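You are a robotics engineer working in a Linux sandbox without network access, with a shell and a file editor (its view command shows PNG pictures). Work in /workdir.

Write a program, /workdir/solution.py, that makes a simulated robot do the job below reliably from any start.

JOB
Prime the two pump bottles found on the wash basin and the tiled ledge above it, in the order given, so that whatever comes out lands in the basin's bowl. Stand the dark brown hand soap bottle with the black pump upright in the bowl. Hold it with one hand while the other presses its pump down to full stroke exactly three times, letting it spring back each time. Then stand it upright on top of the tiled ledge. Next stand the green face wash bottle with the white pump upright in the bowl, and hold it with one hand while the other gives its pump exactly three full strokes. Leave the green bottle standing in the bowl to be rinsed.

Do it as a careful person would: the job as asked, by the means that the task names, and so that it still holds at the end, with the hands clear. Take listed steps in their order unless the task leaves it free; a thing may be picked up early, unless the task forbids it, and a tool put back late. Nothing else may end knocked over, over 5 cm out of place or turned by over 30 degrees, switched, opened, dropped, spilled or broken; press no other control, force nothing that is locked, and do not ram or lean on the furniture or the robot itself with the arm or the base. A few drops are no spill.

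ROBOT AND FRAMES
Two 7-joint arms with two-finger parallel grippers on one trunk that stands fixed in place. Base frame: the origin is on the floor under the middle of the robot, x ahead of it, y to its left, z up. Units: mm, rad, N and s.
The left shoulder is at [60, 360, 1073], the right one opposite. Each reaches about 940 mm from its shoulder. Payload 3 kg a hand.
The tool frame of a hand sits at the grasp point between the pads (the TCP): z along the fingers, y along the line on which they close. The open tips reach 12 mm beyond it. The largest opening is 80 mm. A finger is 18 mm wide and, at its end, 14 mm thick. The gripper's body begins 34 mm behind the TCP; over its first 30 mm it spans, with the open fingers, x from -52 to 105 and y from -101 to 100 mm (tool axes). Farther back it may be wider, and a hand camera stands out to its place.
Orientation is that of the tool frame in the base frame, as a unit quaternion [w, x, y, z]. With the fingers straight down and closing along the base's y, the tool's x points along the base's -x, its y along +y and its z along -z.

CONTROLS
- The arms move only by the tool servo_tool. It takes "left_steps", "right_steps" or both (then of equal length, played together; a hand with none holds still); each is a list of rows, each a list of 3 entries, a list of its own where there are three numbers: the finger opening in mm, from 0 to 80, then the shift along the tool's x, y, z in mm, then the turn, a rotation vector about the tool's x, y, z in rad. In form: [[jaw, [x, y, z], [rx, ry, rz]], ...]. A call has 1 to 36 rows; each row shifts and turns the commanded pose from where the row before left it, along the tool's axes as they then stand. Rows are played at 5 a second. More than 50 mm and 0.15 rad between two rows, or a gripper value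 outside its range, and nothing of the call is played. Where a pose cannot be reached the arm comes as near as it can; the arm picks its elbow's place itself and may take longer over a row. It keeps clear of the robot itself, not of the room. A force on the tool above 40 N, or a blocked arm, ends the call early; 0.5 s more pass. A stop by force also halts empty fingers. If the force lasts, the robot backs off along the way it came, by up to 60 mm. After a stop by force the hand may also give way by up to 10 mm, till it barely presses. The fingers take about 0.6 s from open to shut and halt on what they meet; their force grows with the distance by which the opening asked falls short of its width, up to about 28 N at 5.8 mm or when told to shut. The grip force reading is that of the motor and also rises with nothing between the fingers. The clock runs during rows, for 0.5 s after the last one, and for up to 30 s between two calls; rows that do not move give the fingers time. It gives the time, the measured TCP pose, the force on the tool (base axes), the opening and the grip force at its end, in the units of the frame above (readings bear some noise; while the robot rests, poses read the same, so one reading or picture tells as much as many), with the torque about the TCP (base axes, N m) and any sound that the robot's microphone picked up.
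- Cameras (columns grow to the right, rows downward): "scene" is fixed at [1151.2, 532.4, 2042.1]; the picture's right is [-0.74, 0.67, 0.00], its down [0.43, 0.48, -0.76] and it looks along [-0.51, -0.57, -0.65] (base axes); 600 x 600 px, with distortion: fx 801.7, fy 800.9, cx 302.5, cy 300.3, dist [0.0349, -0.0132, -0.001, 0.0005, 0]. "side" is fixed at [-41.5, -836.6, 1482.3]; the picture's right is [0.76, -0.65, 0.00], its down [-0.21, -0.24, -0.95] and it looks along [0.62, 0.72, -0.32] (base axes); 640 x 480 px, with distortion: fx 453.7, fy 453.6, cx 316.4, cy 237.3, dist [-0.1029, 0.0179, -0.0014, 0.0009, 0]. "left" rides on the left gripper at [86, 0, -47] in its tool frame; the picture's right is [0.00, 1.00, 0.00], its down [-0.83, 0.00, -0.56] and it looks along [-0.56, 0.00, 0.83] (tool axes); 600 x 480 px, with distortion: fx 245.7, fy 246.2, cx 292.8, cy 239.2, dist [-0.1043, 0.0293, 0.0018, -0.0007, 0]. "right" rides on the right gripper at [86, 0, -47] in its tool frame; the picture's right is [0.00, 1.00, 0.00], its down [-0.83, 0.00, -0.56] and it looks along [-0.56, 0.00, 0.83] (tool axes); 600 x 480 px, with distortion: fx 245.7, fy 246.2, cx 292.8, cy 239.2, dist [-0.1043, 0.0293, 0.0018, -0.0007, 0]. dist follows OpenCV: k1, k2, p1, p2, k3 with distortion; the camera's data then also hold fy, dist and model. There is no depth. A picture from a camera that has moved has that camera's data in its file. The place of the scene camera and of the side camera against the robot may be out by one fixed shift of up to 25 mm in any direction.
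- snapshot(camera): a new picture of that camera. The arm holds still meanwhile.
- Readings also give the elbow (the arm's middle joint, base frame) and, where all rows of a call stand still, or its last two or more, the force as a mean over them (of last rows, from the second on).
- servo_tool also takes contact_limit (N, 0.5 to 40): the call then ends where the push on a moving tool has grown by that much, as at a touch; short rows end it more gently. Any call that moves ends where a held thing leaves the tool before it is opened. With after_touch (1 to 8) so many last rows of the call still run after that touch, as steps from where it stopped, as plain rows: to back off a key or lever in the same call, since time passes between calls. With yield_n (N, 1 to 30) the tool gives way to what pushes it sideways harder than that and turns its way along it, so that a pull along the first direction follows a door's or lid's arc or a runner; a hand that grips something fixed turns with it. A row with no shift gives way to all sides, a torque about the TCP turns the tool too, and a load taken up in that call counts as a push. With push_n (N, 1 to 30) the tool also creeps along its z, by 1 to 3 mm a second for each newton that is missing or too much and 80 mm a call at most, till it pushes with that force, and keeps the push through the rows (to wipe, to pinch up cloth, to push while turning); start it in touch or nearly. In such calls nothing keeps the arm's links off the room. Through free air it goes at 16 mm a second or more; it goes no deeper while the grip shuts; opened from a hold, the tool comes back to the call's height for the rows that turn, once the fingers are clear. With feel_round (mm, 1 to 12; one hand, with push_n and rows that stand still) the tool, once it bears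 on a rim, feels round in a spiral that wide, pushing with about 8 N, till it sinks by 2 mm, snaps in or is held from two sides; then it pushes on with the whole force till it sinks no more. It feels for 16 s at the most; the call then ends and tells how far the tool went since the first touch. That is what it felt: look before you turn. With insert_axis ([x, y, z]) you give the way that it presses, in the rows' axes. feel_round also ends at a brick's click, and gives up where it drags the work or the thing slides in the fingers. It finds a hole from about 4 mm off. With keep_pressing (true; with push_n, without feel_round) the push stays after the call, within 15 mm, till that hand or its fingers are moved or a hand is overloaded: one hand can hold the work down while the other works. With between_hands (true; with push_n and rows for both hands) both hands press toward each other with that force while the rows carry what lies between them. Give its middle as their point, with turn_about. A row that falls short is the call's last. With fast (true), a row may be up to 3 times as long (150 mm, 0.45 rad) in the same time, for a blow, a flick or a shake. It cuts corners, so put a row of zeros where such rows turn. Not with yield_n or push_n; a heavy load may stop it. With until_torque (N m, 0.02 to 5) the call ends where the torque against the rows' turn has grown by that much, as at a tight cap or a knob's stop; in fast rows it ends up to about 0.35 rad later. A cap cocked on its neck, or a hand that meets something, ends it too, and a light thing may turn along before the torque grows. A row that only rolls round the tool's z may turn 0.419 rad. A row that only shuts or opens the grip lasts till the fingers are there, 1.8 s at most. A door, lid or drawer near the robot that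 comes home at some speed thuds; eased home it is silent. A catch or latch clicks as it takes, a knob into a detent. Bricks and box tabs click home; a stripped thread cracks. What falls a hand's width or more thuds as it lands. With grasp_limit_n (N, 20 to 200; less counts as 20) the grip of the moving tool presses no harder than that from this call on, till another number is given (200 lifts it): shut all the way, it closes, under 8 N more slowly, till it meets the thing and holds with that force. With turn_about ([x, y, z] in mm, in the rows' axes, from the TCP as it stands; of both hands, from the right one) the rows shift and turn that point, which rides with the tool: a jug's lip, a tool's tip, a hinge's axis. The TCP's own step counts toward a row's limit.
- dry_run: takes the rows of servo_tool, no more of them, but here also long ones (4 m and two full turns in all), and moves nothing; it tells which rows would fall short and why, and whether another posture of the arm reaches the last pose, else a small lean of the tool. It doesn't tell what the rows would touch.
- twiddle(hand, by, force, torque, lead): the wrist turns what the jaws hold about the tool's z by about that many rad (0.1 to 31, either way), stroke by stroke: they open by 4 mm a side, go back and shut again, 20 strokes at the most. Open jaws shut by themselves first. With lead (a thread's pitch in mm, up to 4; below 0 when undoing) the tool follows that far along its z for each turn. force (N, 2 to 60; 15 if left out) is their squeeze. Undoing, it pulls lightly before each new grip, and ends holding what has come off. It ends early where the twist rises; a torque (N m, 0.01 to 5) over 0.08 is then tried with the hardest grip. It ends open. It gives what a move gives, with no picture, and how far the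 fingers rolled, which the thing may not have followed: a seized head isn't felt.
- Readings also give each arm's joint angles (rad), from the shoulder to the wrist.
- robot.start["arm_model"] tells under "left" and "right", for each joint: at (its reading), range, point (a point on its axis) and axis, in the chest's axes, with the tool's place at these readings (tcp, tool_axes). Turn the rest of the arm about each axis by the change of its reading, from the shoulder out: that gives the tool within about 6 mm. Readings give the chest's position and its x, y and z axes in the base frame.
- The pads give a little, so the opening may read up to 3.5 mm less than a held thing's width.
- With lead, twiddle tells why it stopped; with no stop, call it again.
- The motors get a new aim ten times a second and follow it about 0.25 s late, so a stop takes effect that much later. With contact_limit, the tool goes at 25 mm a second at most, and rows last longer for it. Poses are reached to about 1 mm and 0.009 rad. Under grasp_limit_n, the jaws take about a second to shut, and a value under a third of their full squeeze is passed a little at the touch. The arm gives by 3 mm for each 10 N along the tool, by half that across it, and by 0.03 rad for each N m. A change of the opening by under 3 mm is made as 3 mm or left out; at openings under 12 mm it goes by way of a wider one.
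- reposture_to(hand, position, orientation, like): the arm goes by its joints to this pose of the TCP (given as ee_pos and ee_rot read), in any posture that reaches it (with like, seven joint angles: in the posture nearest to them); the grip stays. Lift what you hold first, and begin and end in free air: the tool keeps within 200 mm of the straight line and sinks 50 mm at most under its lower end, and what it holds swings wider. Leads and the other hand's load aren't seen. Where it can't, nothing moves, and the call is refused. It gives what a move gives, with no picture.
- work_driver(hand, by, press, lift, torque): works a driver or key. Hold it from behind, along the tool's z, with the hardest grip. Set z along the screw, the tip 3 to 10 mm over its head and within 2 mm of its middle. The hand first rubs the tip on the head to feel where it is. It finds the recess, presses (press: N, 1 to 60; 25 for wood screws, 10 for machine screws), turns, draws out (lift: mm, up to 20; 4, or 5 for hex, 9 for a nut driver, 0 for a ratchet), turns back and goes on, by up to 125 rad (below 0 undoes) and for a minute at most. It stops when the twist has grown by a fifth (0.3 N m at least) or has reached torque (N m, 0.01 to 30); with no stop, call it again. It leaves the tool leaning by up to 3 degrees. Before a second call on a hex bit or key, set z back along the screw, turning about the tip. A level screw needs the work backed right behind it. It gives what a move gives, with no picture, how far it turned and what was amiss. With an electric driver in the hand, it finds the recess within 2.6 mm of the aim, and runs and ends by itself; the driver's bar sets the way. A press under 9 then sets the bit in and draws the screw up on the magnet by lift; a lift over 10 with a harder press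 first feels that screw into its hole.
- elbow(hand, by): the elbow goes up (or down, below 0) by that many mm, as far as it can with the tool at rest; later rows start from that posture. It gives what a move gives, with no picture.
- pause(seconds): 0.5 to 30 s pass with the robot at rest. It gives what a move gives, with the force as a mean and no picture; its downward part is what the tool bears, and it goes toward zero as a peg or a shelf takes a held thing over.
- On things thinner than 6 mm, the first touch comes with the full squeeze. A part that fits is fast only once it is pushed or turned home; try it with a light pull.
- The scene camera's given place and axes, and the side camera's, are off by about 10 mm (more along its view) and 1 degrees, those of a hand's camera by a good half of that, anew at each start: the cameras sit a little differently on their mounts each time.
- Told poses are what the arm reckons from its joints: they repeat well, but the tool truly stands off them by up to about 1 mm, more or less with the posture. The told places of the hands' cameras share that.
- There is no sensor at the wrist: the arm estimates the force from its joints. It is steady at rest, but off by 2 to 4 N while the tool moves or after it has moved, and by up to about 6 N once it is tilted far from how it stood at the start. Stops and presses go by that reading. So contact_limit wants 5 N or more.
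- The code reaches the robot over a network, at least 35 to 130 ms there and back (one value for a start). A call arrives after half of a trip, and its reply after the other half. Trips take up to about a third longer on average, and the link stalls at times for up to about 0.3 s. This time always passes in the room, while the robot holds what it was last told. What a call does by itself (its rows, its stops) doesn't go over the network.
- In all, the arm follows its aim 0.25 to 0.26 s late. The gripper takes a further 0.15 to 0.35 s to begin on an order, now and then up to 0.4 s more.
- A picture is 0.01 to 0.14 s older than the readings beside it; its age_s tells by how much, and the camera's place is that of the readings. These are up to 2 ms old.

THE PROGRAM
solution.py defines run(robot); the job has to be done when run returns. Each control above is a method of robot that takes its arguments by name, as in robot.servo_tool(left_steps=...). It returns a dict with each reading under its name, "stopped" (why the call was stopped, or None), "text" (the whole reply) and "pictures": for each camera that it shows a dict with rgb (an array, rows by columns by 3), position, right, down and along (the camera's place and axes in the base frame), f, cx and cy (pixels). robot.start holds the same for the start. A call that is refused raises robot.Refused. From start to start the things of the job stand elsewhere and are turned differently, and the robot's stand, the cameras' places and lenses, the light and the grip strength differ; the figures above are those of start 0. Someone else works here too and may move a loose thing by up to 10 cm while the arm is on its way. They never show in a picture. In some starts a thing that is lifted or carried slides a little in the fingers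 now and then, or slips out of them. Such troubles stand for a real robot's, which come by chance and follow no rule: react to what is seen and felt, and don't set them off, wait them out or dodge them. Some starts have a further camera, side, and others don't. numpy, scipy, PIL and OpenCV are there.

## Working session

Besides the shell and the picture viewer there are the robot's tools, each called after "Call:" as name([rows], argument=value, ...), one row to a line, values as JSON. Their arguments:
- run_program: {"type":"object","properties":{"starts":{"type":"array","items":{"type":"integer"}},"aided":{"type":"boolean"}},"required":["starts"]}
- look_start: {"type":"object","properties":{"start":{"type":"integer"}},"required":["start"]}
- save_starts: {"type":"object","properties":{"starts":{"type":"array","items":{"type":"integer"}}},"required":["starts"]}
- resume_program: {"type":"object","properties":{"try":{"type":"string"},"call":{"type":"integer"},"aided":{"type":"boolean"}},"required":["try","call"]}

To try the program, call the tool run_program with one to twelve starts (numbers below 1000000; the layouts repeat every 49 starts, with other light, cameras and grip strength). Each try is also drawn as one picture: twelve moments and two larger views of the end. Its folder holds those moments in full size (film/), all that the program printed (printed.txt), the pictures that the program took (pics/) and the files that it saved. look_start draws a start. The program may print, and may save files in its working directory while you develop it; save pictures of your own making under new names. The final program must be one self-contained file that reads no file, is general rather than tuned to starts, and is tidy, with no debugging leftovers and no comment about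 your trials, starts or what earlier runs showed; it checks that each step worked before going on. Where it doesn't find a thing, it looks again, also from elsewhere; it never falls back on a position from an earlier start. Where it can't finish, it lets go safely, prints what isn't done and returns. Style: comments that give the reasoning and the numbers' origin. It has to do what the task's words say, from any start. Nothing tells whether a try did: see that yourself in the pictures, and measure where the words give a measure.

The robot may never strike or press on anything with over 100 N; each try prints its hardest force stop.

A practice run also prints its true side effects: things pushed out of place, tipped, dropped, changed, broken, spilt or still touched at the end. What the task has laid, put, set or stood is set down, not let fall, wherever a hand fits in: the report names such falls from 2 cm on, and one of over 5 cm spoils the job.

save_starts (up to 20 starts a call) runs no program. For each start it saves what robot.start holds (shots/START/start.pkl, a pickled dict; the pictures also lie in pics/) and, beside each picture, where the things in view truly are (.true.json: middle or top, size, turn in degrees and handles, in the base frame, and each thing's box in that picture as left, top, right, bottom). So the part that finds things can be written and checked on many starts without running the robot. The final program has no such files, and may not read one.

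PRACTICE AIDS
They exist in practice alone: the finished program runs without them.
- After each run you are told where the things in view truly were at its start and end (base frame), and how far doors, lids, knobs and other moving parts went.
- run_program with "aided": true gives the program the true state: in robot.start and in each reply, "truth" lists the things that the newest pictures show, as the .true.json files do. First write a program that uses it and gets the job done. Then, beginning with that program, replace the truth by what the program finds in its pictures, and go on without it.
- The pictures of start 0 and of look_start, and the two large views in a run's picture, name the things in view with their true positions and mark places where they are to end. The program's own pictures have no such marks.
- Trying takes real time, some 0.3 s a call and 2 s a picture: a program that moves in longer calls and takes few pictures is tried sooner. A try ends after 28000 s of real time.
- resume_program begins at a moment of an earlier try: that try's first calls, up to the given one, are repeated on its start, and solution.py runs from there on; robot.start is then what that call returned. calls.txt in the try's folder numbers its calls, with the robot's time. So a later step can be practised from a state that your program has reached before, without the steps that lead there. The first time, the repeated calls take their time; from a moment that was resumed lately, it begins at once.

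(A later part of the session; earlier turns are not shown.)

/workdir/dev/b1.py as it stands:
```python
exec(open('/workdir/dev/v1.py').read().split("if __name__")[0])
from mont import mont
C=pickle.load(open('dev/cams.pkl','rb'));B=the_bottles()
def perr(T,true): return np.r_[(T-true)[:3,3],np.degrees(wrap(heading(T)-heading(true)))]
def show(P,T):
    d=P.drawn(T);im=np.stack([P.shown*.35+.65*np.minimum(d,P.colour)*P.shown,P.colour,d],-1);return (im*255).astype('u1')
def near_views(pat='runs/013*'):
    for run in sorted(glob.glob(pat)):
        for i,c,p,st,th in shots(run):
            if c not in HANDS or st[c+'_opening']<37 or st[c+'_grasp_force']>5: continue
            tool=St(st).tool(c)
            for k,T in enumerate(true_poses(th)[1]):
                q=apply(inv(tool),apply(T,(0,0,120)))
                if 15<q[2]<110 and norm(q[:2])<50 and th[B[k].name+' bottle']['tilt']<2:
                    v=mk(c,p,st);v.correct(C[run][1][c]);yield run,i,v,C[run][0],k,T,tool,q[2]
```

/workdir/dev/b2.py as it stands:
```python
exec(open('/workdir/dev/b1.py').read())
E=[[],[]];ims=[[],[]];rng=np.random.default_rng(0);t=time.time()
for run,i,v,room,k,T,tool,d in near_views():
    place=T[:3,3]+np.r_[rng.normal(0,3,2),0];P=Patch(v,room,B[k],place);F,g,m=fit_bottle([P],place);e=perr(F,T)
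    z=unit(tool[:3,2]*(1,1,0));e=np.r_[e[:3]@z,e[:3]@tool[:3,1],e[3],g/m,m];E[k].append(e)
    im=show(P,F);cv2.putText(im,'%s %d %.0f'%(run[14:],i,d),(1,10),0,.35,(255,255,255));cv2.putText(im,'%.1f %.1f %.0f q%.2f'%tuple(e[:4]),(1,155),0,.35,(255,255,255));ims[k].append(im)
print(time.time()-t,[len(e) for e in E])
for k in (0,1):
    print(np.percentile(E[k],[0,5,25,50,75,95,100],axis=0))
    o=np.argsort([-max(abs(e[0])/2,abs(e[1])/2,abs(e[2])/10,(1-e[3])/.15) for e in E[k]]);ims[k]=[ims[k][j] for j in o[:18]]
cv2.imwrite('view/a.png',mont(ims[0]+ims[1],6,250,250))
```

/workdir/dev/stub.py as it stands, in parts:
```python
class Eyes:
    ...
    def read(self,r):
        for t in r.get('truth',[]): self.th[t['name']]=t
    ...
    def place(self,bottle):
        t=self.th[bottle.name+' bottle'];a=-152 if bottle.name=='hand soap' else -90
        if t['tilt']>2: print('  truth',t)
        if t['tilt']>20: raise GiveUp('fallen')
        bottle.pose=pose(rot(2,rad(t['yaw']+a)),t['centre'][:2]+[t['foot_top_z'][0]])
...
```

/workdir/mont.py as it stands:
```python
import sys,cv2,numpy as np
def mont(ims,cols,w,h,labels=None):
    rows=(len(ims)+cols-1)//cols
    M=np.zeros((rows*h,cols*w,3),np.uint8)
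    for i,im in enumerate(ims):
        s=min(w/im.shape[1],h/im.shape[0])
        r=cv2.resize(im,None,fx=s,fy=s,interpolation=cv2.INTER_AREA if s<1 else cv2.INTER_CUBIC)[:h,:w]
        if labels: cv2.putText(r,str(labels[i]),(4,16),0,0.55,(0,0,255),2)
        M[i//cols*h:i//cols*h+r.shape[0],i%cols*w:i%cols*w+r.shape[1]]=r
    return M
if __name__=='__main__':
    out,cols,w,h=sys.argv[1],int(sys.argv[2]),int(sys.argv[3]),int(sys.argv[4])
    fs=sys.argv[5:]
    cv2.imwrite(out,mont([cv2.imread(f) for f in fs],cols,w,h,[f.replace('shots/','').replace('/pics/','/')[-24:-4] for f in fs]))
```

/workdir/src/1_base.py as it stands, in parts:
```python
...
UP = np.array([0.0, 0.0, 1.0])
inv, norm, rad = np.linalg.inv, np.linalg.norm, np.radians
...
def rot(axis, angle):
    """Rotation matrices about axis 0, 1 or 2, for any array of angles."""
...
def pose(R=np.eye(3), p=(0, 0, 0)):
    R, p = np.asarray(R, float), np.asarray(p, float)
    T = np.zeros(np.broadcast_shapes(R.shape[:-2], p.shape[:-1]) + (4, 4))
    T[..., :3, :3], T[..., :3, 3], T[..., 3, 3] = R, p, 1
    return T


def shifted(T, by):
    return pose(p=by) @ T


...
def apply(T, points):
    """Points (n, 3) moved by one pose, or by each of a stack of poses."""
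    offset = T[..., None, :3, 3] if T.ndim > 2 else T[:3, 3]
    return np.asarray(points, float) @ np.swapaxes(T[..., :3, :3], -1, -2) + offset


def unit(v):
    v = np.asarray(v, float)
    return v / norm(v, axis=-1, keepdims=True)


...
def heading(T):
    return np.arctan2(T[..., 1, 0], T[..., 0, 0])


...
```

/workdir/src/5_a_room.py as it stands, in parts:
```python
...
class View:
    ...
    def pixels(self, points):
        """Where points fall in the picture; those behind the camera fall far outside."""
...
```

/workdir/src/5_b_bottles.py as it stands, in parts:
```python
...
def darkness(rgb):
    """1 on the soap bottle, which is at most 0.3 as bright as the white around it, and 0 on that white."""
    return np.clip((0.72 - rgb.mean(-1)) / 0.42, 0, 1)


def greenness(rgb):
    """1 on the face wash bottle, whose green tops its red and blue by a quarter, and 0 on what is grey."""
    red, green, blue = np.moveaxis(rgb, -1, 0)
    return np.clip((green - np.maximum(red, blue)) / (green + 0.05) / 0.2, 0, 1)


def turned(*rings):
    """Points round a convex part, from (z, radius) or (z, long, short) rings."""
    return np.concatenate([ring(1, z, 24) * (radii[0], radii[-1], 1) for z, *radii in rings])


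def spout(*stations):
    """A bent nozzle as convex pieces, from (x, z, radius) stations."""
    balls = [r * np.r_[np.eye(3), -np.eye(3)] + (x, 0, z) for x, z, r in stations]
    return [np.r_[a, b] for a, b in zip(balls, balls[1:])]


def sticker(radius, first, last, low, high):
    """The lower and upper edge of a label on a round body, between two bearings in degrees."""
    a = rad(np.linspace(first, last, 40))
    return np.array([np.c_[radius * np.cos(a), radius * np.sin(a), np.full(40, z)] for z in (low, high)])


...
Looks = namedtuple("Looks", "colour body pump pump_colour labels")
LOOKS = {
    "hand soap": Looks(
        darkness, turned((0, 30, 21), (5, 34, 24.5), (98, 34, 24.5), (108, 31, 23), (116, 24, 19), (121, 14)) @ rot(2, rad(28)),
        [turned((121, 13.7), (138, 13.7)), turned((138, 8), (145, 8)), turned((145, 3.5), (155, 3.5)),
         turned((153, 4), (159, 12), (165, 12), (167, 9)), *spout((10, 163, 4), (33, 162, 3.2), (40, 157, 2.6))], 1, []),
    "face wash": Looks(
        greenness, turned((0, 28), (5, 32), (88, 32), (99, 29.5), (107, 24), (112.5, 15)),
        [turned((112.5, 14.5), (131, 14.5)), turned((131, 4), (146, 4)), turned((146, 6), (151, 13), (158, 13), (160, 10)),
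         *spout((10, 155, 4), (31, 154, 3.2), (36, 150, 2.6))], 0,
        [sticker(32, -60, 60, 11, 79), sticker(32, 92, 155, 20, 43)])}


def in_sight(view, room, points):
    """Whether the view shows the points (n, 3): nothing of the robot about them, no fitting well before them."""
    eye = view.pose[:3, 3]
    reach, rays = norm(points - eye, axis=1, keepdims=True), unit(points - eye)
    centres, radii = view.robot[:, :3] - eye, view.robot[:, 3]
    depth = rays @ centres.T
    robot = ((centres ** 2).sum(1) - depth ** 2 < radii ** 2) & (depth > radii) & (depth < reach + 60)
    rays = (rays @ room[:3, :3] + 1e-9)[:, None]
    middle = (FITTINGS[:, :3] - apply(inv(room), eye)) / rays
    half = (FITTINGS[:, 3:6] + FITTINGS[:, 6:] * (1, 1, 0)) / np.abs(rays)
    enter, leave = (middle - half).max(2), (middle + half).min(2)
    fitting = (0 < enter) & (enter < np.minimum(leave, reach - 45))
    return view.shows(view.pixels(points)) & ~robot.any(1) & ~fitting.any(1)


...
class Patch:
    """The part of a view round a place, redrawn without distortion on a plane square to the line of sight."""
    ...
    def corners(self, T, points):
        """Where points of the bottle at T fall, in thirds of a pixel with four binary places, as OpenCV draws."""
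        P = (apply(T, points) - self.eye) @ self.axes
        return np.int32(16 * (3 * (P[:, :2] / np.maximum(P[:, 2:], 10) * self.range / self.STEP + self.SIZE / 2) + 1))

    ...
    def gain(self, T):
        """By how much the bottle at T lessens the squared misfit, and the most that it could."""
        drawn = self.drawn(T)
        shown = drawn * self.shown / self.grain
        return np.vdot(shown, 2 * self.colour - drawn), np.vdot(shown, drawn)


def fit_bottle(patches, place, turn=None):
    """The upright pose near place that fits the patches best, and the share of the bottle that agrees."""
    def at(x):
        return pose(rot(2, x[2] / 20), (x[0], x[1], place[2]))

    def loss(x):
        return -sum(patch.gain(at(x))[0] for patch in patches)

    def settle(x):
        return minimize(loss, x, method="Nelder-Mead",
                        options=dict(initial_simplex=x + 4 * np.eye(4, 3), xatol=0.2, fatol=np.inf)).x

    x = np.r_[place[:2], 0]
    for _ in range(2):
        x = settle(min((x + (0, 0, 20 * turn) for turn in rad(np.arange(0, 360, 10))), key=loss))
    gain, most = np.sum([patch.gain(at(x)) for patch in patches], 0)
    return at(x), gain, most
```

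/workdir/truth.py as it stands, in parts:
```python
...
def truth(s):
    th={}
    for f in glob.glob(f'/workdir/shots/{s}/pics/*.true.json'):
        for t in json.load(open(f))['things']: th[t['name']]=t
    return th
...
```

```bash
cd /workdir && export OMP_NUM_THREADS=1 && python3 - <<'E'
p='src/5_b_bottles.py';s=open(p).read()
a=s.index('LOOKS = {');b=s.index('def in_sight')
s=s[:a]+'''LOOKS = {
    "hand soap": Looks(
        darkness, turned((0, 32.5, 23), (98, 32.5, 23), (107, 29.7, 21.6), (113, 23, 18), (118.5, 13.5)) @ rot(2, rad(28)),
        [turned((118, 13.7), (138, 13.7)), turned((138, 8), (145, 8)), turned((145, 3.5), (155, 3.5)),
         turned((153, 4), (161.5, 12), (165, 12), (167, 9)), *spout((10, 163, 4.3), (33, 162, 3.2), (39.5, 158.5, 2.5))],
        1, []),
    "face wash": Looks(
        greenness, turned((0, 31.2), (90, 31.2), (97, 29.5), (105.5, 24), (113.5, 15)),
        [turned((113.5, 14.3), (129, 14.3)), turned((129, 4), (146, 4)), turned((146, 6), (151, 13), (158, 13)),
         *spout((10, 155, 4), (36, 152, 3))],
        0, [sticker(31.2, -60, 60, 11, 79), sticker(31.2, 92, 152, 20, 43)])}


'''+s[b:]
a=s.index('def fit_bottle')
s=s[:a]+'''def fit_bottle(patches, place, expected=None):
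    """The upright pose near place that fits the patches best.

    Where the nozzle and the labels are hardly seen, the heading that is expected decides.
    """
    def at(x):
        return pose(rot(2, x[2] / 20), (x[0], x[1], place[2]))

    def loss(x):
        doubt = 0 if expected is None else 60 * np.sin((x[2] / 20 - expected) / 2) ** 2
        return doubt - sum(patch.gain(at(x))[0] for patch in patches)

    def settle(x):
        return minimize(loss, x, method="Nelder-Mead",
                        options=dict(initial_simplex=x + 3 * np.eye(4, 3), xatol=0.3, fatol=np.inf)).x

    x = settle(np.r_[place[:2], 20 * (expected or 0)])
    tries = x + np.outer(rad(np.arange(0, 360, 6)), (0, 0, 20))
    losses = np.array([loss(x) for x in tries])
    dips = [i for i in np.argsort(losses) if losses[i] <= min(losses[i - 1], losses[(i + 1) % len(tries)])]
    return at(min((settle(tries[i]) for i in dips[:4]), key=loss))
'''
open(p,'w').write(s)
p='dev/b2.py';s=open(p).read()
s=s.replace("F,g,m=fit_bottle([P],place)","F=fit_bottle([P],place,heading(T)+rng.normal(0,.1) if '-p' in sys.argv else None);g,m=P.gain(F)")
open(p,'w').write(s)
E
python3 dev/b2.py; python3 dev/b2.py -p
```

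```text
19.54115915298462 [110, 54]
[[  -7.91   -3.52 -178.87    0.75 2457.91]
 [  -3.85   -2.46   -6.21    0.81 3208.53]
 [  -1.41   -1.63   -1.2     0.87 4162.37]
 [  -0.13   -0.74   -0.39    0.91 4567.57]
 [   0.74    0.09    0.57    0.95 5381.78]
 [   3.34    1.41    3.9     0.98 7111.48]
 [  21.37    4.1   178.27    1.   8260.05]]
[[  -2.18   -2.7   -63.06    0.84 1286.01]
 [  -0.83   -2.53   -4.7     0.86 1794.94]
 [  -0.13   -0.96   -2.23    0.91 2407.79]
 [   0.6    -0.54   -0.51    0.95 4853.45]
 [   1.55    0.66    2.25    0.98 5795.49]
 [   3.33    1.53   89.18    1.03 6622.91]
 [   3.63    2.32   95.57    1.03 6926.07]]
17.797035455703735 [110, 54]
[[  -7.62   -3.51   -9.67    0.74 2459.67]
 [  -4.27   -2.47   -3.      0.8  3211.28]
 [  -1.58   -1.63   -0.98    0.86 4177.4 ]
 [  -0.19   -0.68   -0.25    0.91 4562.16]
 [   0.69    0.05    0.65    0.95 5250.71]
 [   2.42    1.41    2.69    0.98 7363.28]
 [   5.48    2.17  173.25    1.   8455.66]]
[[  -2.33   -2.8    -5.98    0.78 1288.5 ]
 [  -1.07   -2.49   -3.98    0.82 1833.8 ]
 [  -0.11   -1.08   -1.9     0.91 2638.44]
 [   0.83   -0.5    -0.42    0.95 4848.05]
 [   1.49    0.59    1.73    0.97 5883.7 ]
 [   2.85    1.56   37.01    1.02 6666.52]
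 [   3.53    2.27   47.5     1.03 7090.12]]
```

View /workdir/view/a.png

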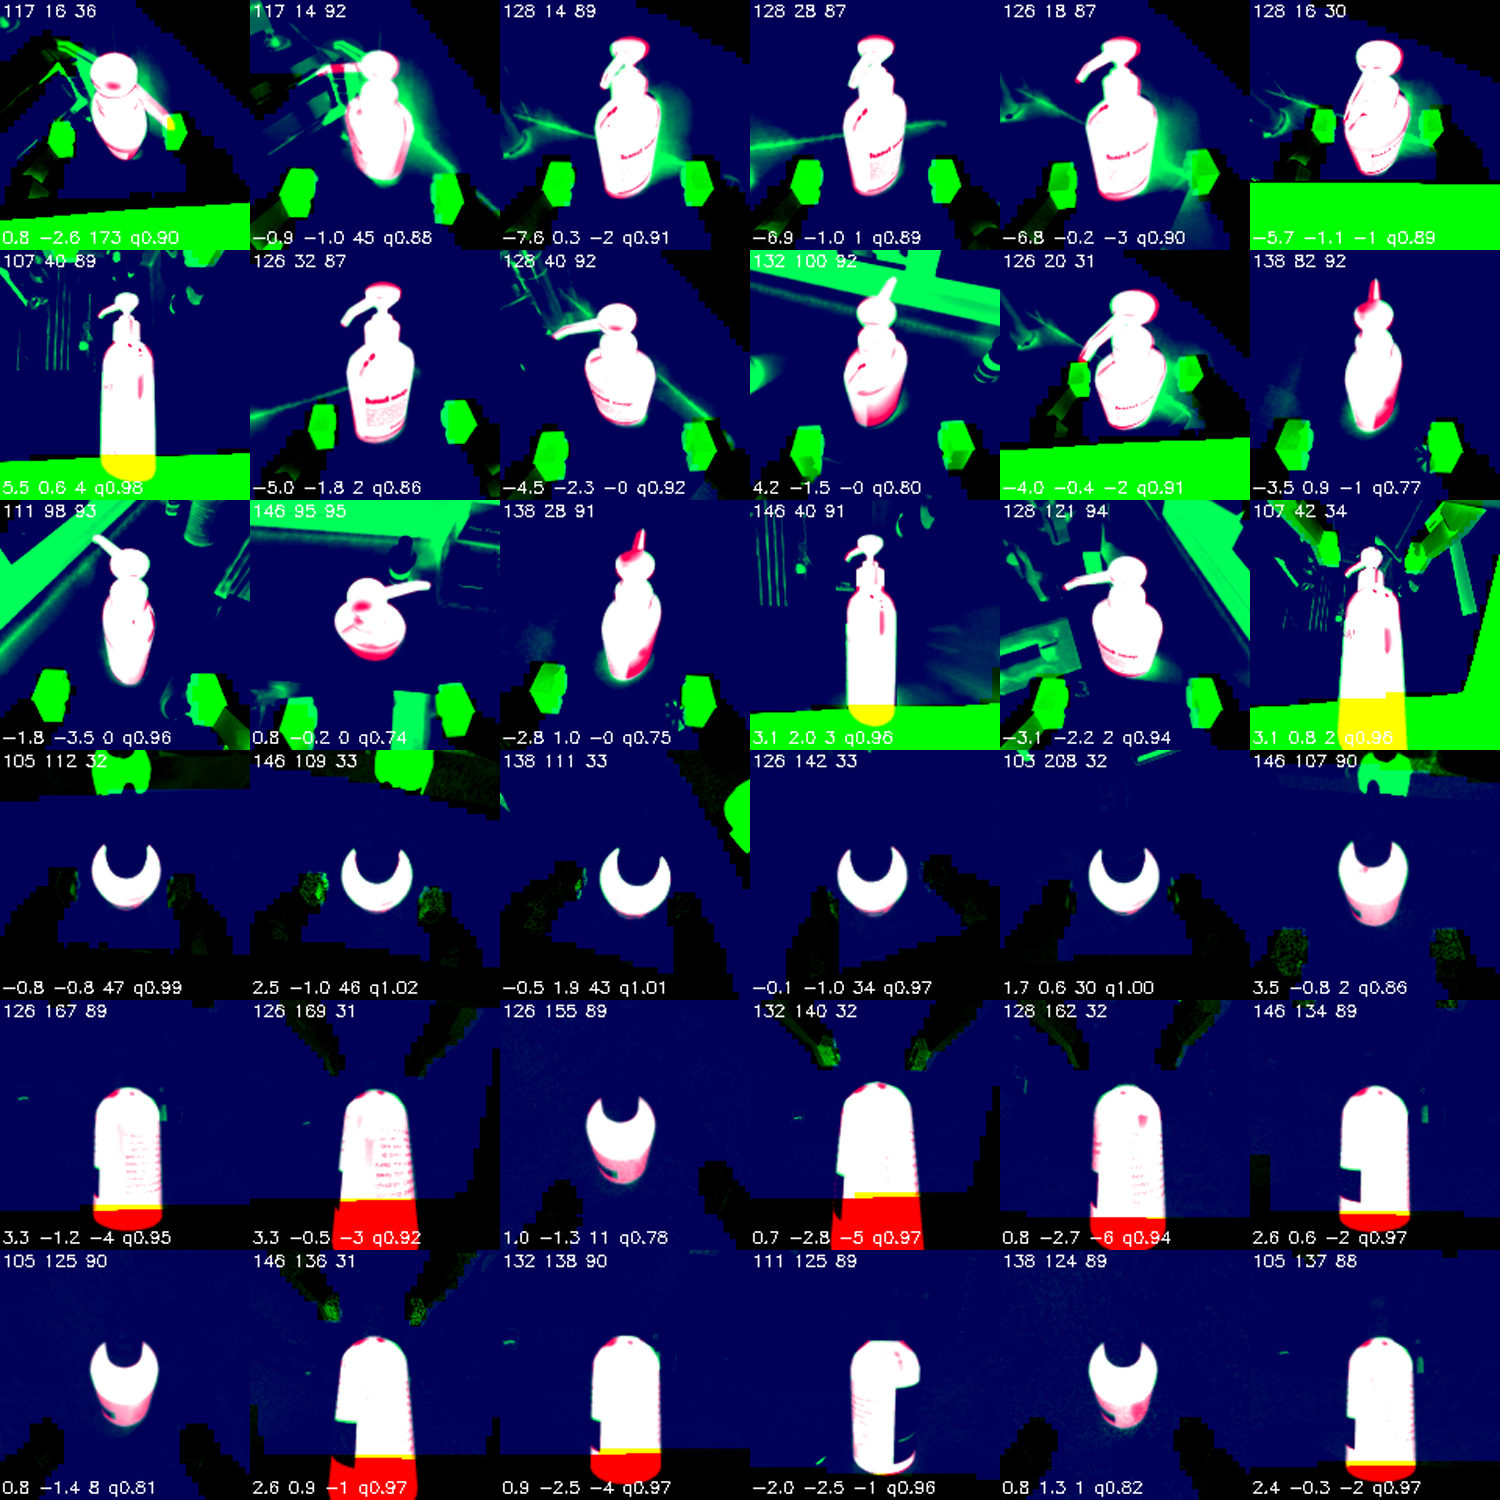

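```bash
cd /workdir && export OMP_NUM_THREADS=1 && cat > dev/b4.py <<'E'
exec(open('/workdir/dev/b1.py').read())
D=list(near_views())
def test(k,f,name):
    n=B[k].name;LOOKS[n]=LOOKS[n]._replace(colour=f);E=[];rng=np.random.default_rng(0)
    for run,i,v,room,kk,T,tool,d in D:
        if kk!=k: continue
        place=T[:3,3]+np.r_[rng.normal(0,3,2),0];P=Patch(v,room,B[k],place);F=fit_bottle([P],place,heading(T));g,m=P.gain(F);e=perr(F,T)
        z=unit(tool[:3,2]*(1,1,0));E.append(np.r_[e[:3]@z,e[:3]@tool[:3,1],e[3],g/m])
    E=np.array(E);print(name,'along',np.percentile(E[:,0],[0,5,50,95,100]),'sd %.2f %.2f'%tuple(E[:,:2].std(0)),'bad',np.sum(abs(E[:,2])>12),'q',np.percentile(E[:,3],[0,5,50]),flush=True)
for a,b in((.72,.3),(.6,.3),(.55,.25),(.5,.3),(.65,.35),(.6,.4)): test(0,lambda rgb:np.clip((a-rgb.mean(-1))/(a-b),0,1),(a,b))
for a,b in((0,.2),(0,.13),(.03,.13),(.02,.09),(.05,.15)): test(1,lambda rgb:np.clip(((rgb[...,1]-np.maximum(rgb[...,0],rgb[...,2]))/(rgb[...,1]+.05)-a)/(b-a),0,1),(a,b))
E
python3 dev/b4.py
```

```text
(0.72, 0.3) along [-7.86 -4.17 -0.04  2.22  5.34] sd 2.08 1.21 bad 2 q [0.75 0.8  0.91]
(0.6, 0.3) along [-7.88 -4.21 -0.03  2.67 25.19] sd 3.21 1.18 bad 2 q [0.68 0.73 0.88]
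(0.55, 0.25) along [-7.27 -4.03  0.17  2.98 32.17] sd 4.58 1.19 bad 5 q [0.6  0.67 0.81]
(0.5, 0.3) along [-7.17 -3.85  0.32  2.98 33.09] sd 4.58 1.19 bad 5 q [0.61 0.68 0.84]
(0.65, 0.35) along [-7.86 -4.46 -0.15  2.35  5.6 ] sd 2.10 1.19 bad 2 q [0.75 0.81 0.92]
(0.6, 0.4) along [-7.86 -4.46 -0.22  2.26  5.34] sd 2.09 1.18 bad 1 q [0.77 0.82 0.94]
(0, 0.2) along [-3.01 -1.16  0.89  2.87  3.65] sd 1.32 1.17 bad 7 q [0.78 0.83 0.95]
(0, 0.13) along [-3.13 -2.35  0.2   2.    3.8 ] sd 1.42 1.15 bad 4 q [0.94 0.96 0.99]
(0.03, 0.13) along [-2.48 -1.7   0.52  2.37  3.6 ] sd 1.26 1.18 bad 5 q [0.9  0.93 0.99]
(0.02, 0.09) along [-2.9  -2.48 -0.09  1.84  3.56] sd 1.38 1.14 bad 2 q [0.97 0.98 1.01]
(0.05, 0.15) along [-2.13 -0.94  1.02  2.6   3.55] sd 1.25 1.19 bad 7 q [0.83 0.88 0.98]
```

```bash
cd /workdir && export OMP_NUM_THREADS=1 && python3 - <<'E'
p='src/5_b_bottles.py';s=open(p).read()
s=s.replace("np.clip((0.72 - rgb.mean(-1)) / 0.42, 0, 1)","np.clip((0.68 - rgb.mean(-1)) / 0.32, 0, 1)").replace("np.clip((green - np.maximum(red, blue)) / (green + 0.05) / 0.2, 0, 1)","np.clip(((green - np.maximum(red, blue)) / (green + 0.05) - 0.02) / 0.1, 0, 1)")
open(p,'w').write(s)
E
cat > dev/b5.py <<'E'
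exec(open('/workdir/dev/b1.py').read())
R={}
for run,i,v,room,k,T,tool,d in near_views():
    P=Patch(v,room,B[k],T[:3,3]);F=fit_bottle([P],T[:3,3],heading(T));e=perr(F,T);z=unit(tool[:3,2]*(1,1,0))
    R.setdefault((run,v.camera),[]).append('%s%s%d:%.1f,%.1f'%('sg'[k],'T' if tool[2,0]>0 else 'U',d//50,e[:3]@z,e[:3]@tool[:3,1]))
for (run,c),l in R.items(): print(run[14:],c[0],C[run][1][c]*K,' '.join(l))
E
python3 dev/b5.py
```

```text
103 l [ 0.82 -6.24 -6.86 -0.02  0.26 -0.36] sT1:-0.0,0.0 sT0:0.6,0.2 sT1:-0.6,0.1 sT1:-1.1,-0.9 sT0:0.5,-1.0 sT1:-0.7,-1.5 sT1:-1.0,-1.1 sT0:0.5,-1.3 gU1:-0.6,2.1 gU0:0.5,1.7
103 r [ 1.57  1.55  8.72  0.03 -0.13 -0.05] sT1:-1.2,0.2 sT0:0.3,0.3 sT1:-1.6,-0.5 sT1:0.6,-0.3 sT0:1.1,-0.4 sT1:-0.3,-0.2 sT1:0.1,-0.3 sT0:0.8,-0.1 sT1:-0.1,-0.6 sT0:0.6,-0.6 sT1:1.2,0.4 gT1:2.0,-0.1 gT0:1.6,0.6 gT1:1.5,-1.3
105 r [-0.59 -2.82  1.08  0.56  0.75 -0.32] sT1:0.4,-1.1 sT0:0.2,-0.2 sT1:-0.2,-0.3 gU1:0.3,-0.6 gU0:0.3,-0.4
105 l [ 2.88 -2.01 -4.   -0.6   0.35 -0.15] sU1:0.7,-1.1 sU0:-0.1,-1.1 sT1:-3.1,-0.8 sT0:-1.1,-0.3 sT1:-2.7,-0.8 gT1:-0.7,-0.9 gT0:-0.8,-0.8 gT1:0.3,-1.1
107 l [ 7.12  2.75 -3.37 -0.22  0.38 -0.41] sT1:0.6,1.5 sT0:0.5,0.9 sT1:0.3,1.1 sU1:5.7,0.9 sU0:3.6,1.0 sT1:-0.5,1.0 sT0:-0.1,0.5 sT1:0.0,1.2 gT1:0.5,0.6 gT1:-0.0,-0.4 gU1:-2.9,0.6 gU0:0.5,0.1
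111 r [-2.33 -0.49  8.6   0.23  0.22 -0.2 ] sT1:1.0,-0.7 sT0:1.7,-0.6 sT1:2.1,0.2 gU1:1.4,0.5 gU0:1.0,0.6
111 l [-2.96  2.53 -0.19  0.28  0.55 -0.02] sU1:-0.4,-0.7 sU0:-0.9,-0.6 sT1:-2.4,-1.6 sT0:-1.8,-1.4 sT1:-2.1,-3.5 gU1:-1.4,-0.9 gU0:-1.3,-0.4 gU1:-2.8,-2.6
117 l [ 1.72  2.97 -4.64  0.2   0.31 -0.43] sT1:-1.5,0.6 sT0:0.8,-2.7 sT1:-0.7,-1.9 sT1:-0.0,-1.7 sT0:0.6,-1.8 sT1:-0.1,-2.7
117 r [-3.62 -3.51  9.62  0.69 -0.09 -0.43] sU1:2.1,-1.4 sU0:1.0,-1.7 gT1:1.3,-1.4 gT0:0.3,-1.4 gT1:0.7,-1.8 gU1:-0.2,-1.0 gU0:0.1,-1.0
121 r [-3.2  -1.79  5.97  0.42  0.53 -0.27] sT1:0.0,-2.1 sT0:-0.1,-1.9 sT1:0.1,-1.2
121 l [-2.06 -1.41  2.23  0.08  0.4   0.28] sU1:1.1,-1.9 sU0:0.6,-1.6
126 l [-10.02   1.37  -1.22   0.08   0.8    0.28] sT1:-6.1,-0.7 sT0:-4.0,-1.0 sT1:-5.4,-1.9 sT1:-2.7,-2.2 sT0:-1.8,-2.0 sT1:-1.7,-2.0 sU1:0.6,-1.9 sU0:-0.8,-1.7 sT1:-2.3,-1.7 sT0:-0.2,-1.1 sT1:-2.4,-0.5 gT1:-0.4,-1.0 gT0:-0.4,-0.9 gT1:1.0,-1.2
126 r [ 4.66 -0.33  2.3   0.19 -0.59 -0.4 ] gU1:1.6,-1.3 gU0:2.3,-0.8
128 l [-1.02 -3.72 -1.83 -0.08 -0.23 -0.1 ] sT1:-7.7,0.5 sT0:-5.7,-0.8 sT1:-7.2,-1.0 sT1:-4.6,-2.3 sT0:-2.9,-2.0 sT1:-2.5,-2.4 sU1:-1.4,-1.9 sU0:-0.6,-2.2 sT1:-2.8,-2.5 sT0:0.2,-1.7 sT1:-3.2,-2.4 gU1:-1.3,-2.2 gU0:-0.7,-2.6
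128 r [-2.02  0.34  0.03  0.2   0.4   0.41] gU1:-0.7,1.1 gU0:-1.2,1.2 gU1:0.8,-0.4
132 l [-4.5  -1.63 -2.98  0.35 -0.48  0.09] sT1:1.7,-2.4 sT0:2.6,-2.7 sT1:0.6,-0.6 sT1:0.7,-0.1 sT0:1.1,-0.0 sT1:4.9,-1.4
132 r [ 2.22  1.75  6.19 -0.13  0.46 -0.43] sU1:0.4,-1.6 sU0:-0.2,-1.5 gT1:2.0,0.8 gT0:1.4,1.2 gT1:2.1,0.5 gU1:-0.5,-2.5 gU0:-0.0,-2.7
138 l [ 4.44 -0.06 -0.98 -0.08 -0.23 -0.18] sT1:-1.1,1.9 sT0:-0.3,2.1 sT1:-3.1,1.0 sT1:-3.5,0.8 sT0:-1.6,0.7 sT1:-1.5,1.3 gT1:0.3,1.3 gT0:-0.3,1.9 gT1:0.5,1.3
138 r [ 1.74  2.57 14.14  0.41 -0.06  0.01] sU1:-0.2,0.4 sU0:0.3,0.5 gU1:0.0,-0.3 gU0:0.6,-0.1
146 l [ 3.17 -2.57  5.63  0.63  0.13  0.03] sT1:1.6,-2.3 sT0:1.9,-2.5 sT1:0.6,1.3 sU1:3.1,1.8 sU0:-0.3,2.2 gT1:3.5,-0.7 gT0:2.4,-1.0 gT1:1.2,0.4
146 r [ 0.85 -0.25 -4.41 -0.68 -0.31  0.68] sT1:2.3,0.2 sT0:1.6,-0.1 sT1:1.0,-0.2 gU1:0.9,0.7 gU0:1.6,0.6
99 l [ 0.02 -5.33  6.7   0.26  0.29 -0.21] sT1:-0.9,-0.7 sT0:-0.5,-0.5 sT1:-2.4,-1.3 sU1:0.4,-0.4 sU0:0.3,-0.5 sT1:-1.7,-0.7 sT0:-0.2,-0.8 sT1:-0.7,-0.5 gU1:-1.8,-0.5 gU0:-0.9,-0.8 gU1:-1.6,-0.6 gU1:-2.0,-1.1 gU0:-0.7,-1.1
```

```bash
cd /workdir && export OMP_NUM_THREADS=1 && cat > dev/b6.py <<'E'
exec(open('/workdir/dev/b1.py').read())
print({(tuple(truth(s)['hand soap bottle']['size']),tuple(truth(s)['face wash bottle']['size'])) for s in range(52)});print(truth(3)['hand soap bottle'],truth(3).get('hand soap pump'))
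rows=[];ims=[]
for run,i,v,room,k,T,tool,d in near_views():
    if k: continue
    P=Patch(v,room,B[k],T[:3,3]);F=fit_bottle([P],T[:3,3],heading(T));e=(inv(T)@F)[:3,3];eye=apply(inv(T),v.pose[:3,3]);az=np.degrees(np.arctan2(eye[1],eye[0]))
    rows.append((az,e[0],e[1],eye[2],run[14:],i))
    if run[14:] in('128','126') and i<35 or (run[14:],i) in(('107',40),('132',100)):
        mid=T[:3,3]+84*UP;o=(np.arange(480)-241)*.5;pts=mid+o[:,None,None]*P.axes[:,1]+o[:,None]*P.axes[:,0]
        im=np.ascontiguousarray((np.clip(cv2.remap(v.rgb,v.pixels(pts).astype('f4'),None,cv2.INTER_CUBIC),0,1)**.6*255).astype('u1')[...,::-1])
        for part in [P.looks.body]+P.looks.pump: cv2.polylines(im,[cv2.convexHull(P.corners(T,part))],True,(0,0,255),1,cv2.LINE_AA,4)
        ims.append(im[40:440,80:400])
A=np.array([r[:4] for r in rows])
for a in range(-180,180,30):
    m=(A[:,0]>=a)&(A[:,0]<a+30)
    if m.any(): print(a,m.sum(),A[m,1:3].mean(0),A[m,1:3].std(0))
cv2.imwrite('view/a.png',mont(ims,4,400,500))
E
python3 dev/b6.py
```

```text
{((68.0, 49.0, 139.0), (64.0, 64.0, 132.0))}
{'name': 'hand soap bottle', 'centre': [704.0, -28.0, 949.0], 'size': [68.0, 49.0, 139.0], 'yaw': 19.0, 'tilt': 0, 'foot_top_z': [880.0, 1019.0], 'box': [227, 239, 248, 276]} {'name': 'hand soap pump', 'centre': [700.0, -33.0, 1041.0], 'handles': [[704.0, -28.0, 1046.0]], 'moves': 'slides', 'axis': [0.0, 0.0, -1.0], 'now': -0.0, 'shut_open': [0.0, 11.0], 'box': [220, 270, 236, 283]}
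-180 13 [-0.33  0.25] [1.85 1.82]
-150 14 [ 0.53 -0.66] [0.96 1.  ]
-120 6 [-0.71  0.64] [0.87 0.81]
-90 12 [-0.04  0.79] [0.84 0.65]
-60 7 [-0.71  0.45] [1.58 0.36]
-30 8 [ 0.4 -0.8] [0.82 0.61]
0 6 [3.29 1.05] [3.36 1.1 ]
30 3 [4.72 2.45] [0.72 0.7 ]
60 18 [1.85 1.68] [0.94 1.08]
90 4 [0.64 1.07] [0.21 0.9 ]
120 13 [1.37 0.95] [1.66 2.  ]
150 6 [ 0.22 -1.02] [0.95 0.64]
```

View /workdir/view/a.png

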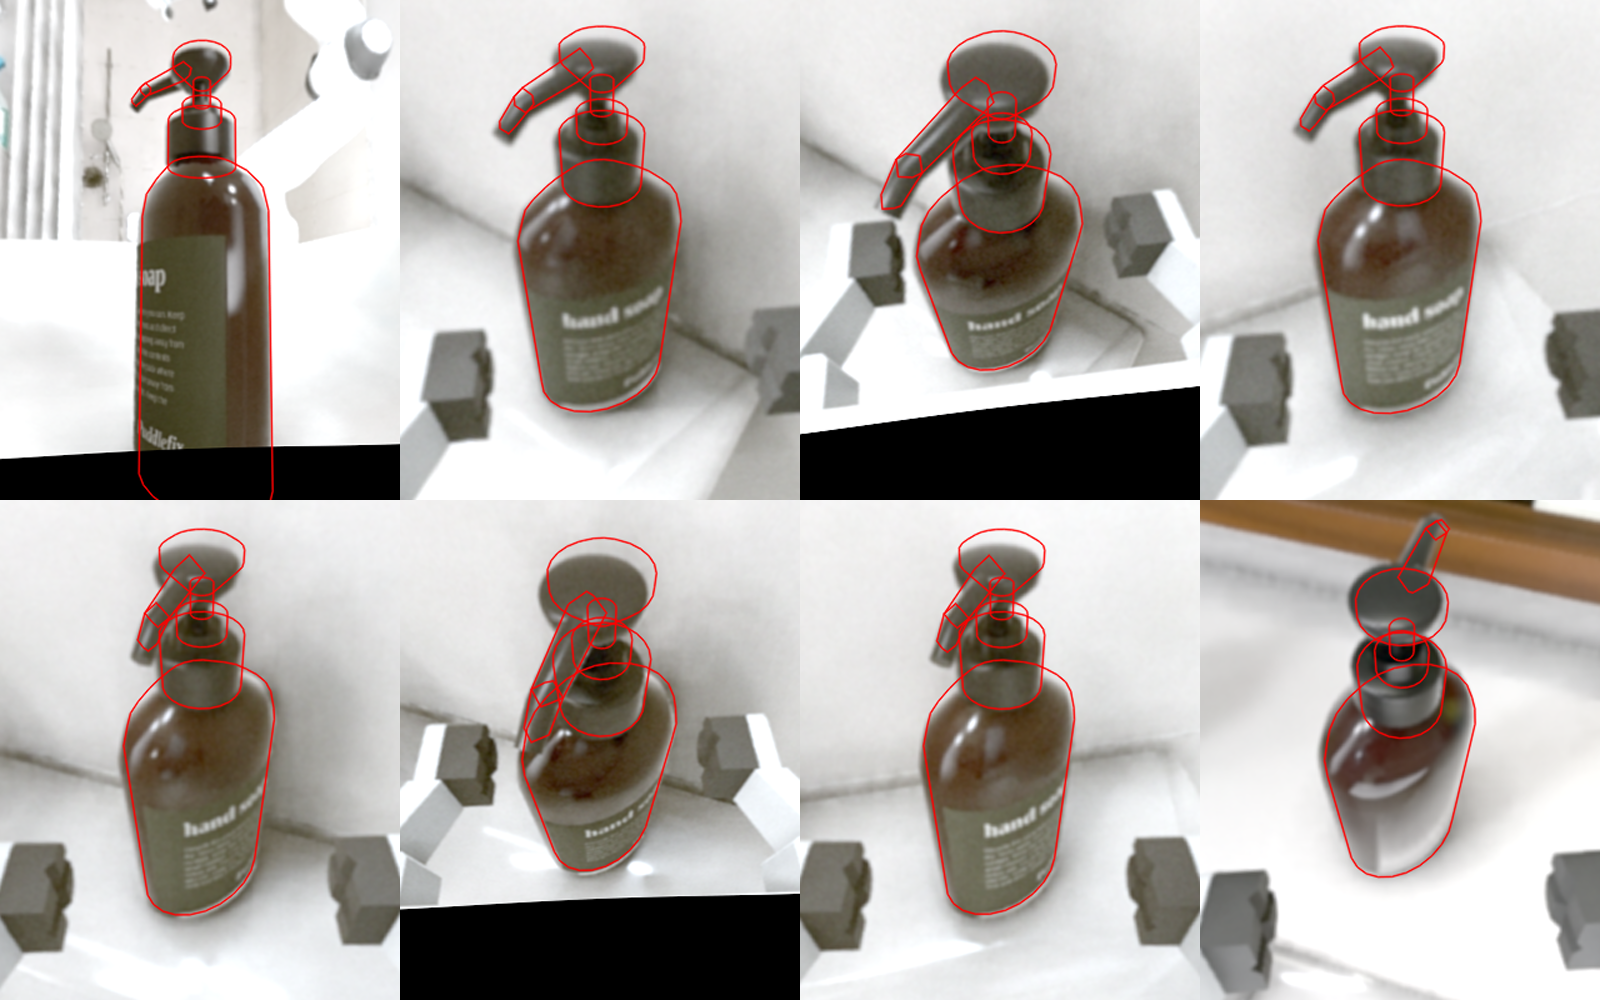

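```bash
cd /workdir && export OMP_NUM_THREADS=1 && cat > dev/b7.py <<'E'
exec(open('/workdir/dev/b1.py').read())
G={}
for run,i,v,room,k,T,tool,d in near_views(): G.setdefault((run,v.camera),[]).append((k,Patch(v,room,B[k],T[:3,3]),T,v.pose[:3,:3].copy()))
def soap(p):
    L,S,f,z1,z2,k2,z3,k3,z4,ax,rc,c1,rs,h0,h1,h2,rh,n1,nz1,r1,n2,nz2,r2,r0,tl,hx,n0,sq,by,bx,rh2=p
    head=turned((h0,4),(h1,rh),(h2,rh2));head[24:,2]+=tl*head[24:,0];head[24:,0]+=hx
    body=turned((0,L-f,S-f),(5,L,S),(z1,L,S),(z2,13.5+k2*(L-13.5),13.5+k2*(S-13.5)),(z3,13.5+k3*(L-13.5),13.5+k3*(S-13.5)),(z4,13.5))
    body[:,:2]*=1+sq*np.tile(np.sin(np.arange(24)*np.pi/6)**2,6)[:,None];body[:,:2]+=(bx,by)
    return Looks(darkness,body@rot(2,rad(ax)),[turned((z4,rc),(c1,rc)),turned((c1,rs),(145,rs)),turned((145,3.5),(155,3.5)),head,*spout((10,n0,r0),(n1,nz1,r1),(n2,nz2,r2))],1,[])
p=np.array([32.5,23,.5,98,107,.85,113,.5,118.5,28,13.7,138.5,8,153,161.5,167,12,33,162,3.2,39.5,158.5,2.45,4.3,0,0,163,0,0,0,10])
st=np.array([.3,.3,1,2,1,.03,1,.03,1,2,.3,1,.5,1,.6,.6,.3,1,.6,.2,.6,.6,.2,.2,.04,.4,.6,.01,.3,.3,.6])
X={g:np.zeros(3) for g in G}
def one(g,x,only=None): return sum(P.gain(shifted(T,R@x))[0] for k,P,T,R in G[g] if only in(None,k))
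def tot(p):
    L=soap(p)
    for l in G.values():
        for k,P,*_ in l:
            if k==0: P.looks=L
    return sum(one(g,X[g],0) for g in G)
for it in range(5):
    tot(p)
    for g in G: X[g]=minimize(lambda x:-one(g,x)+10*(x@x),X[g],method='Nelder-Mead',options=dict(initial_simplex=X[g]+np.eye(4,3),xatol=.1,fatol=np.inf)).x
    best=tot(p)
    for j in range(len(p)):
        for sg in (1,-1):
            for _ in range(3):
                q=p.copy();q[j]+=sg*st[j]/(1+(it>2));s=tot(q)
                if s>best: best,p=s,q
                else: break
    print(best/110,p.round(2).tolist(),np.mean(list(X.values()),0),np.std(list(X.values()),0),flush=True)
for g in G: print(g[0][14:],g[1],len(G[g]),X[g])
E
time python3 dev/b7.py
```

```text
4344.146626525281 [32.5, 23.0, 0.5, 98.0, 106.0, 0.88, 112.0, 0.53, 117.5, 28.0, 13.7, 138.5, 7.5, 151.0, 162.7, 166.4, 12.9, 33.0, 160.8, 3.4, 39.5, 157.9, 2.65, 4.3, 0.0, 0.0, 163.0, 0.0, 0.3, 0.0, 10.0] [-0.56 -0.08  0.33] [0.91 0.87 0.56]
4353.2662362060755 [32.5, 23.0, 0.5, 98.0, 105.0, 0.88, 112.0, 0.53, 117.5, 28.0, 13.7, 137.5, 7.5, 150.0, 162.7, 165.8, 12.9, 33.0, 160.8, 3.4, 39.5, 157.3, 2.85, 4.3, 0.0, 0.0, 161.8, 0.01, 0.3, 0.0, 10.0] [-0.58 -0.17  0.29] [0.88 0.88 0.7 ]
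4358.2905629135885 [32.5, 23.0, 0.5, 98.0, 105.0, 0.88, 112.0, 0.5, 118.5, 28.0, 13.7, 137.5, 7.5, 150.0, 162.7, 165.2, 12.9, 33.0, 160.8, 3.4, 38.9, 157.3, 3.25, 4.3, 0.0, 0.0, 161.8, 0.01, 0.3, 0.0, 10.6] [-0.6  -0.24  0.25] [0.9  0.92 0.73]
4358.430814758117 [32.5, 23.0, 0.5, 98.0, 105.0, 0.88, 112.0, 0.5, 118.0, 28.0, 13.7, 137.5, 7.5, 150.0, 162.7, 164.9, 12.9, 33.0, 160.8, 3.4, 38.9, 157.3, 3.25, 4.3, 0.0, 0.0, 161.8, 0.01, 0.3, 0.0, 10.9] [-0.59 -0.25  0.22] [0.9  0.93 0.73]
4358.94471633962 [32.5, 23.0, 0.5, 98.0, 105.0, 0.88, 112.0, 0.5, 118.0, 28.0, 13.7, 137.5, 7.5, 150.0, 162.7, 164.6, 12.9, 33.0, 160.8, 3.4, 38.9, 157.3, 3.25, 4.3, 0.0, 0.0, 161.8, 0.01, 0.3, 0.0, 11.2] [-0.59 -0.26  0.2 ] [0.9  0.93 0.72]
103 left 10 [-0.32 -0.52  0.53]
103 right 14 [-0.16 -0.92  1.08]
105 right 5 [-0.22 -0.23  0.24]
105 left 8 [-1.02  0.79  0.16]
107 left 12 [ 0.68 -0.79 -0.5 ]
111 right 5 [-0.04 -1.75  0.17]
111 left 8 [-1.24  0.61 -1.27]
117 left 6 [-1.87 -0.4   0.26]
117 right 7 [-1.25 -0.73 -0.58]
121 right 3 [-1.6   0.27 -0.23]
121 left 2 [-1.63  0.04  0.44]
126 left 14 [-1.38  1.03  0.45]
126 right 2 [-0.54 -0.91  0.6 ]
128 left 13 [-1.91  1.84  0.02]
128 right 3 [0.54 0.66 0.02]
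132 left 6 [-1.19 -2.03  2.52]
132 right 7 [-1.29 -0.51 -0.03]
138 left 9 [1.45 0.31 0.77]
138 right 4 [0.13 0.18 0.31]
146 left 8 [ 0.15 -1.21 -0.3 ]
146 right 5 [ 0.39 -1.46  0.46]
99 left 13 [-0.7  -0.02 -0.62]
real	0m27.386s
user	0m26.501s
sys	0m0.355s
```

```bash
cd /workdir && export OMP_NUM_THREADS=1 && python3 - <<'E'
p='src/5_b_bottles.py';s=open(p).read()
a=s.index('        darkness, turned(');b=s.index('        1, []),')
s=s[:a]+'''        darkness, turned((0, 32.7, 23.1), (98, 32.7, 23.1), (105, 30.3, 22), (112, 23, 18.3), (118, 13.5)) @ rot(2, rad(28)),
        [turned((118, 13.7), (137.5, 13.7)), turned((137, 7.5), (145, 7.5)), turned((145, 3.5), (155, 3.5)),
         turned((150, 4), (162.7, 12.9), (164.7, 11)), *spout((10, 161.8, 4.3), (33, 160.8, 3.4), (39, 157.3, 3.2))],
'''+s[b:]
open(p,'w').write(s)
E
python3 dev/b2.py -p; python3 dev/b5.py | grep -E "^(126|128|132|107)"
```

```text
17.089979648590088 [110, 54]
[[  -6.15   -3.45   -5.66    0.76 2508.52]
 [  -3.14   -2.5    -2.56    0.83 3243.46]
 [  -1.21   -1.67   -0.94    0.89 4189.62]
 [   0.25   -0.68   -0.18    0.95 4550.83]
 [   1.5     0.06    0.52    0.96 5199.9 ]
 [   2.7     1.33    2.31    0.98 7450.59]
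 [   6.46    2.2   174.77    1.   8551.08]]
[[  -2.91   -2.69   -4.54    0.94 1295.7 ]
 [  -2.04   -2.45   -4.24    0.96 1867.05]
 [  -0.59   -1.06   -2.83    0.98 2652.09]
 [   0.37   -0.57   -1.01    0.99 4893.96]
 [   1.16    0.58    0.98    1.01 5989.62]
 [   2.04    1.49    8.3     1.04 6754.14]
 [   3.52    2.15   42.33    1.08 7108.16]]
107 l [ 7.12  2.75 -3.37 -0.22  0.38 -0.41] sT1:1.4,1.0 sT0:1.4,0.9 sT1:1.4,1.0 sU1:3.6,0.9 sU0:1.9,0.7 sT1:0.3,1.0 sT0:0.6,0.5 sT1:0.6,1.4 gT1:0.5,0.6 gT1:-0.0,-0.4 gU1:-2.9,0.6 gU0:0.5,0.1
126 l [-10.02   1.37  -1.22   0.08   0.8    0.28] sT1:-4.9,-0.3 sT0:-2.6,-0.5 sT1:-3.7,-1.6 sT1:-1.7,-2.1 sT0:-1.2,-1.7 sT1:-1.3,-2.1 sU1:-1.9,-2.1 sU0:-1.7,-2.1 sT1:-1.0,-1.4 sT0:0.2,-1.3 sT1:-1.1,-0.5 gT1:-0.4,-1.0 gT0:-0.4,-0.9 gT1:1.0,-1.2
126 r [ 4.66 -0.33  2.3   0.19 -0.59 -0.4 ] gU1:1.6,-1.3 gU0:2.3,-0.8
128 l [-1.02 -3.72 -1.83 -0.08 -0.23 -0.1 ] sT1:-6.4,0.6 sT0:-4.3,-0.8 sT1:-6.1,-0.8 sT1:-3.4,-2.3 sT0:-2.6,-2.0 sT1:-1.9,-2.5 sU1:-3.0,-2.2 sU0:-1.1,-2.3 sT1:-1.9,-2.7 sT0:0.4,-2.0 sT1:-2.2,-2.3 gU1:-1.3,-2.2 gU0:-0.7,-2.6
128 r [-2.02  0.34  0.03  0.2   0.4   0.41] gU1:-0.7,1.1 gU0:-1.2,1.2 gU1:0.8,-0.4
132 l [-4.5  -1.63 -2.98  0.35 -0.48  0.09] sT1:2.8,-2.7 sT0:3.0,-2.5 sT1:1.7,-0.7 sT1:1.9,-0.1 sT0:2.0,-0.2 sT1:5.1,-1.5
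132 r [ 2.22  1.75  6.19 -0.13  0.46 -0.43] sU1:-1.2,-1.6 sU0:-0.8,-1.8 gT1:2.0,0.8 gT0:1.4,1.2 gT1:2.1,0.5 gU1:-0.5,-2.5 gU0:-0.0,-2.7
```

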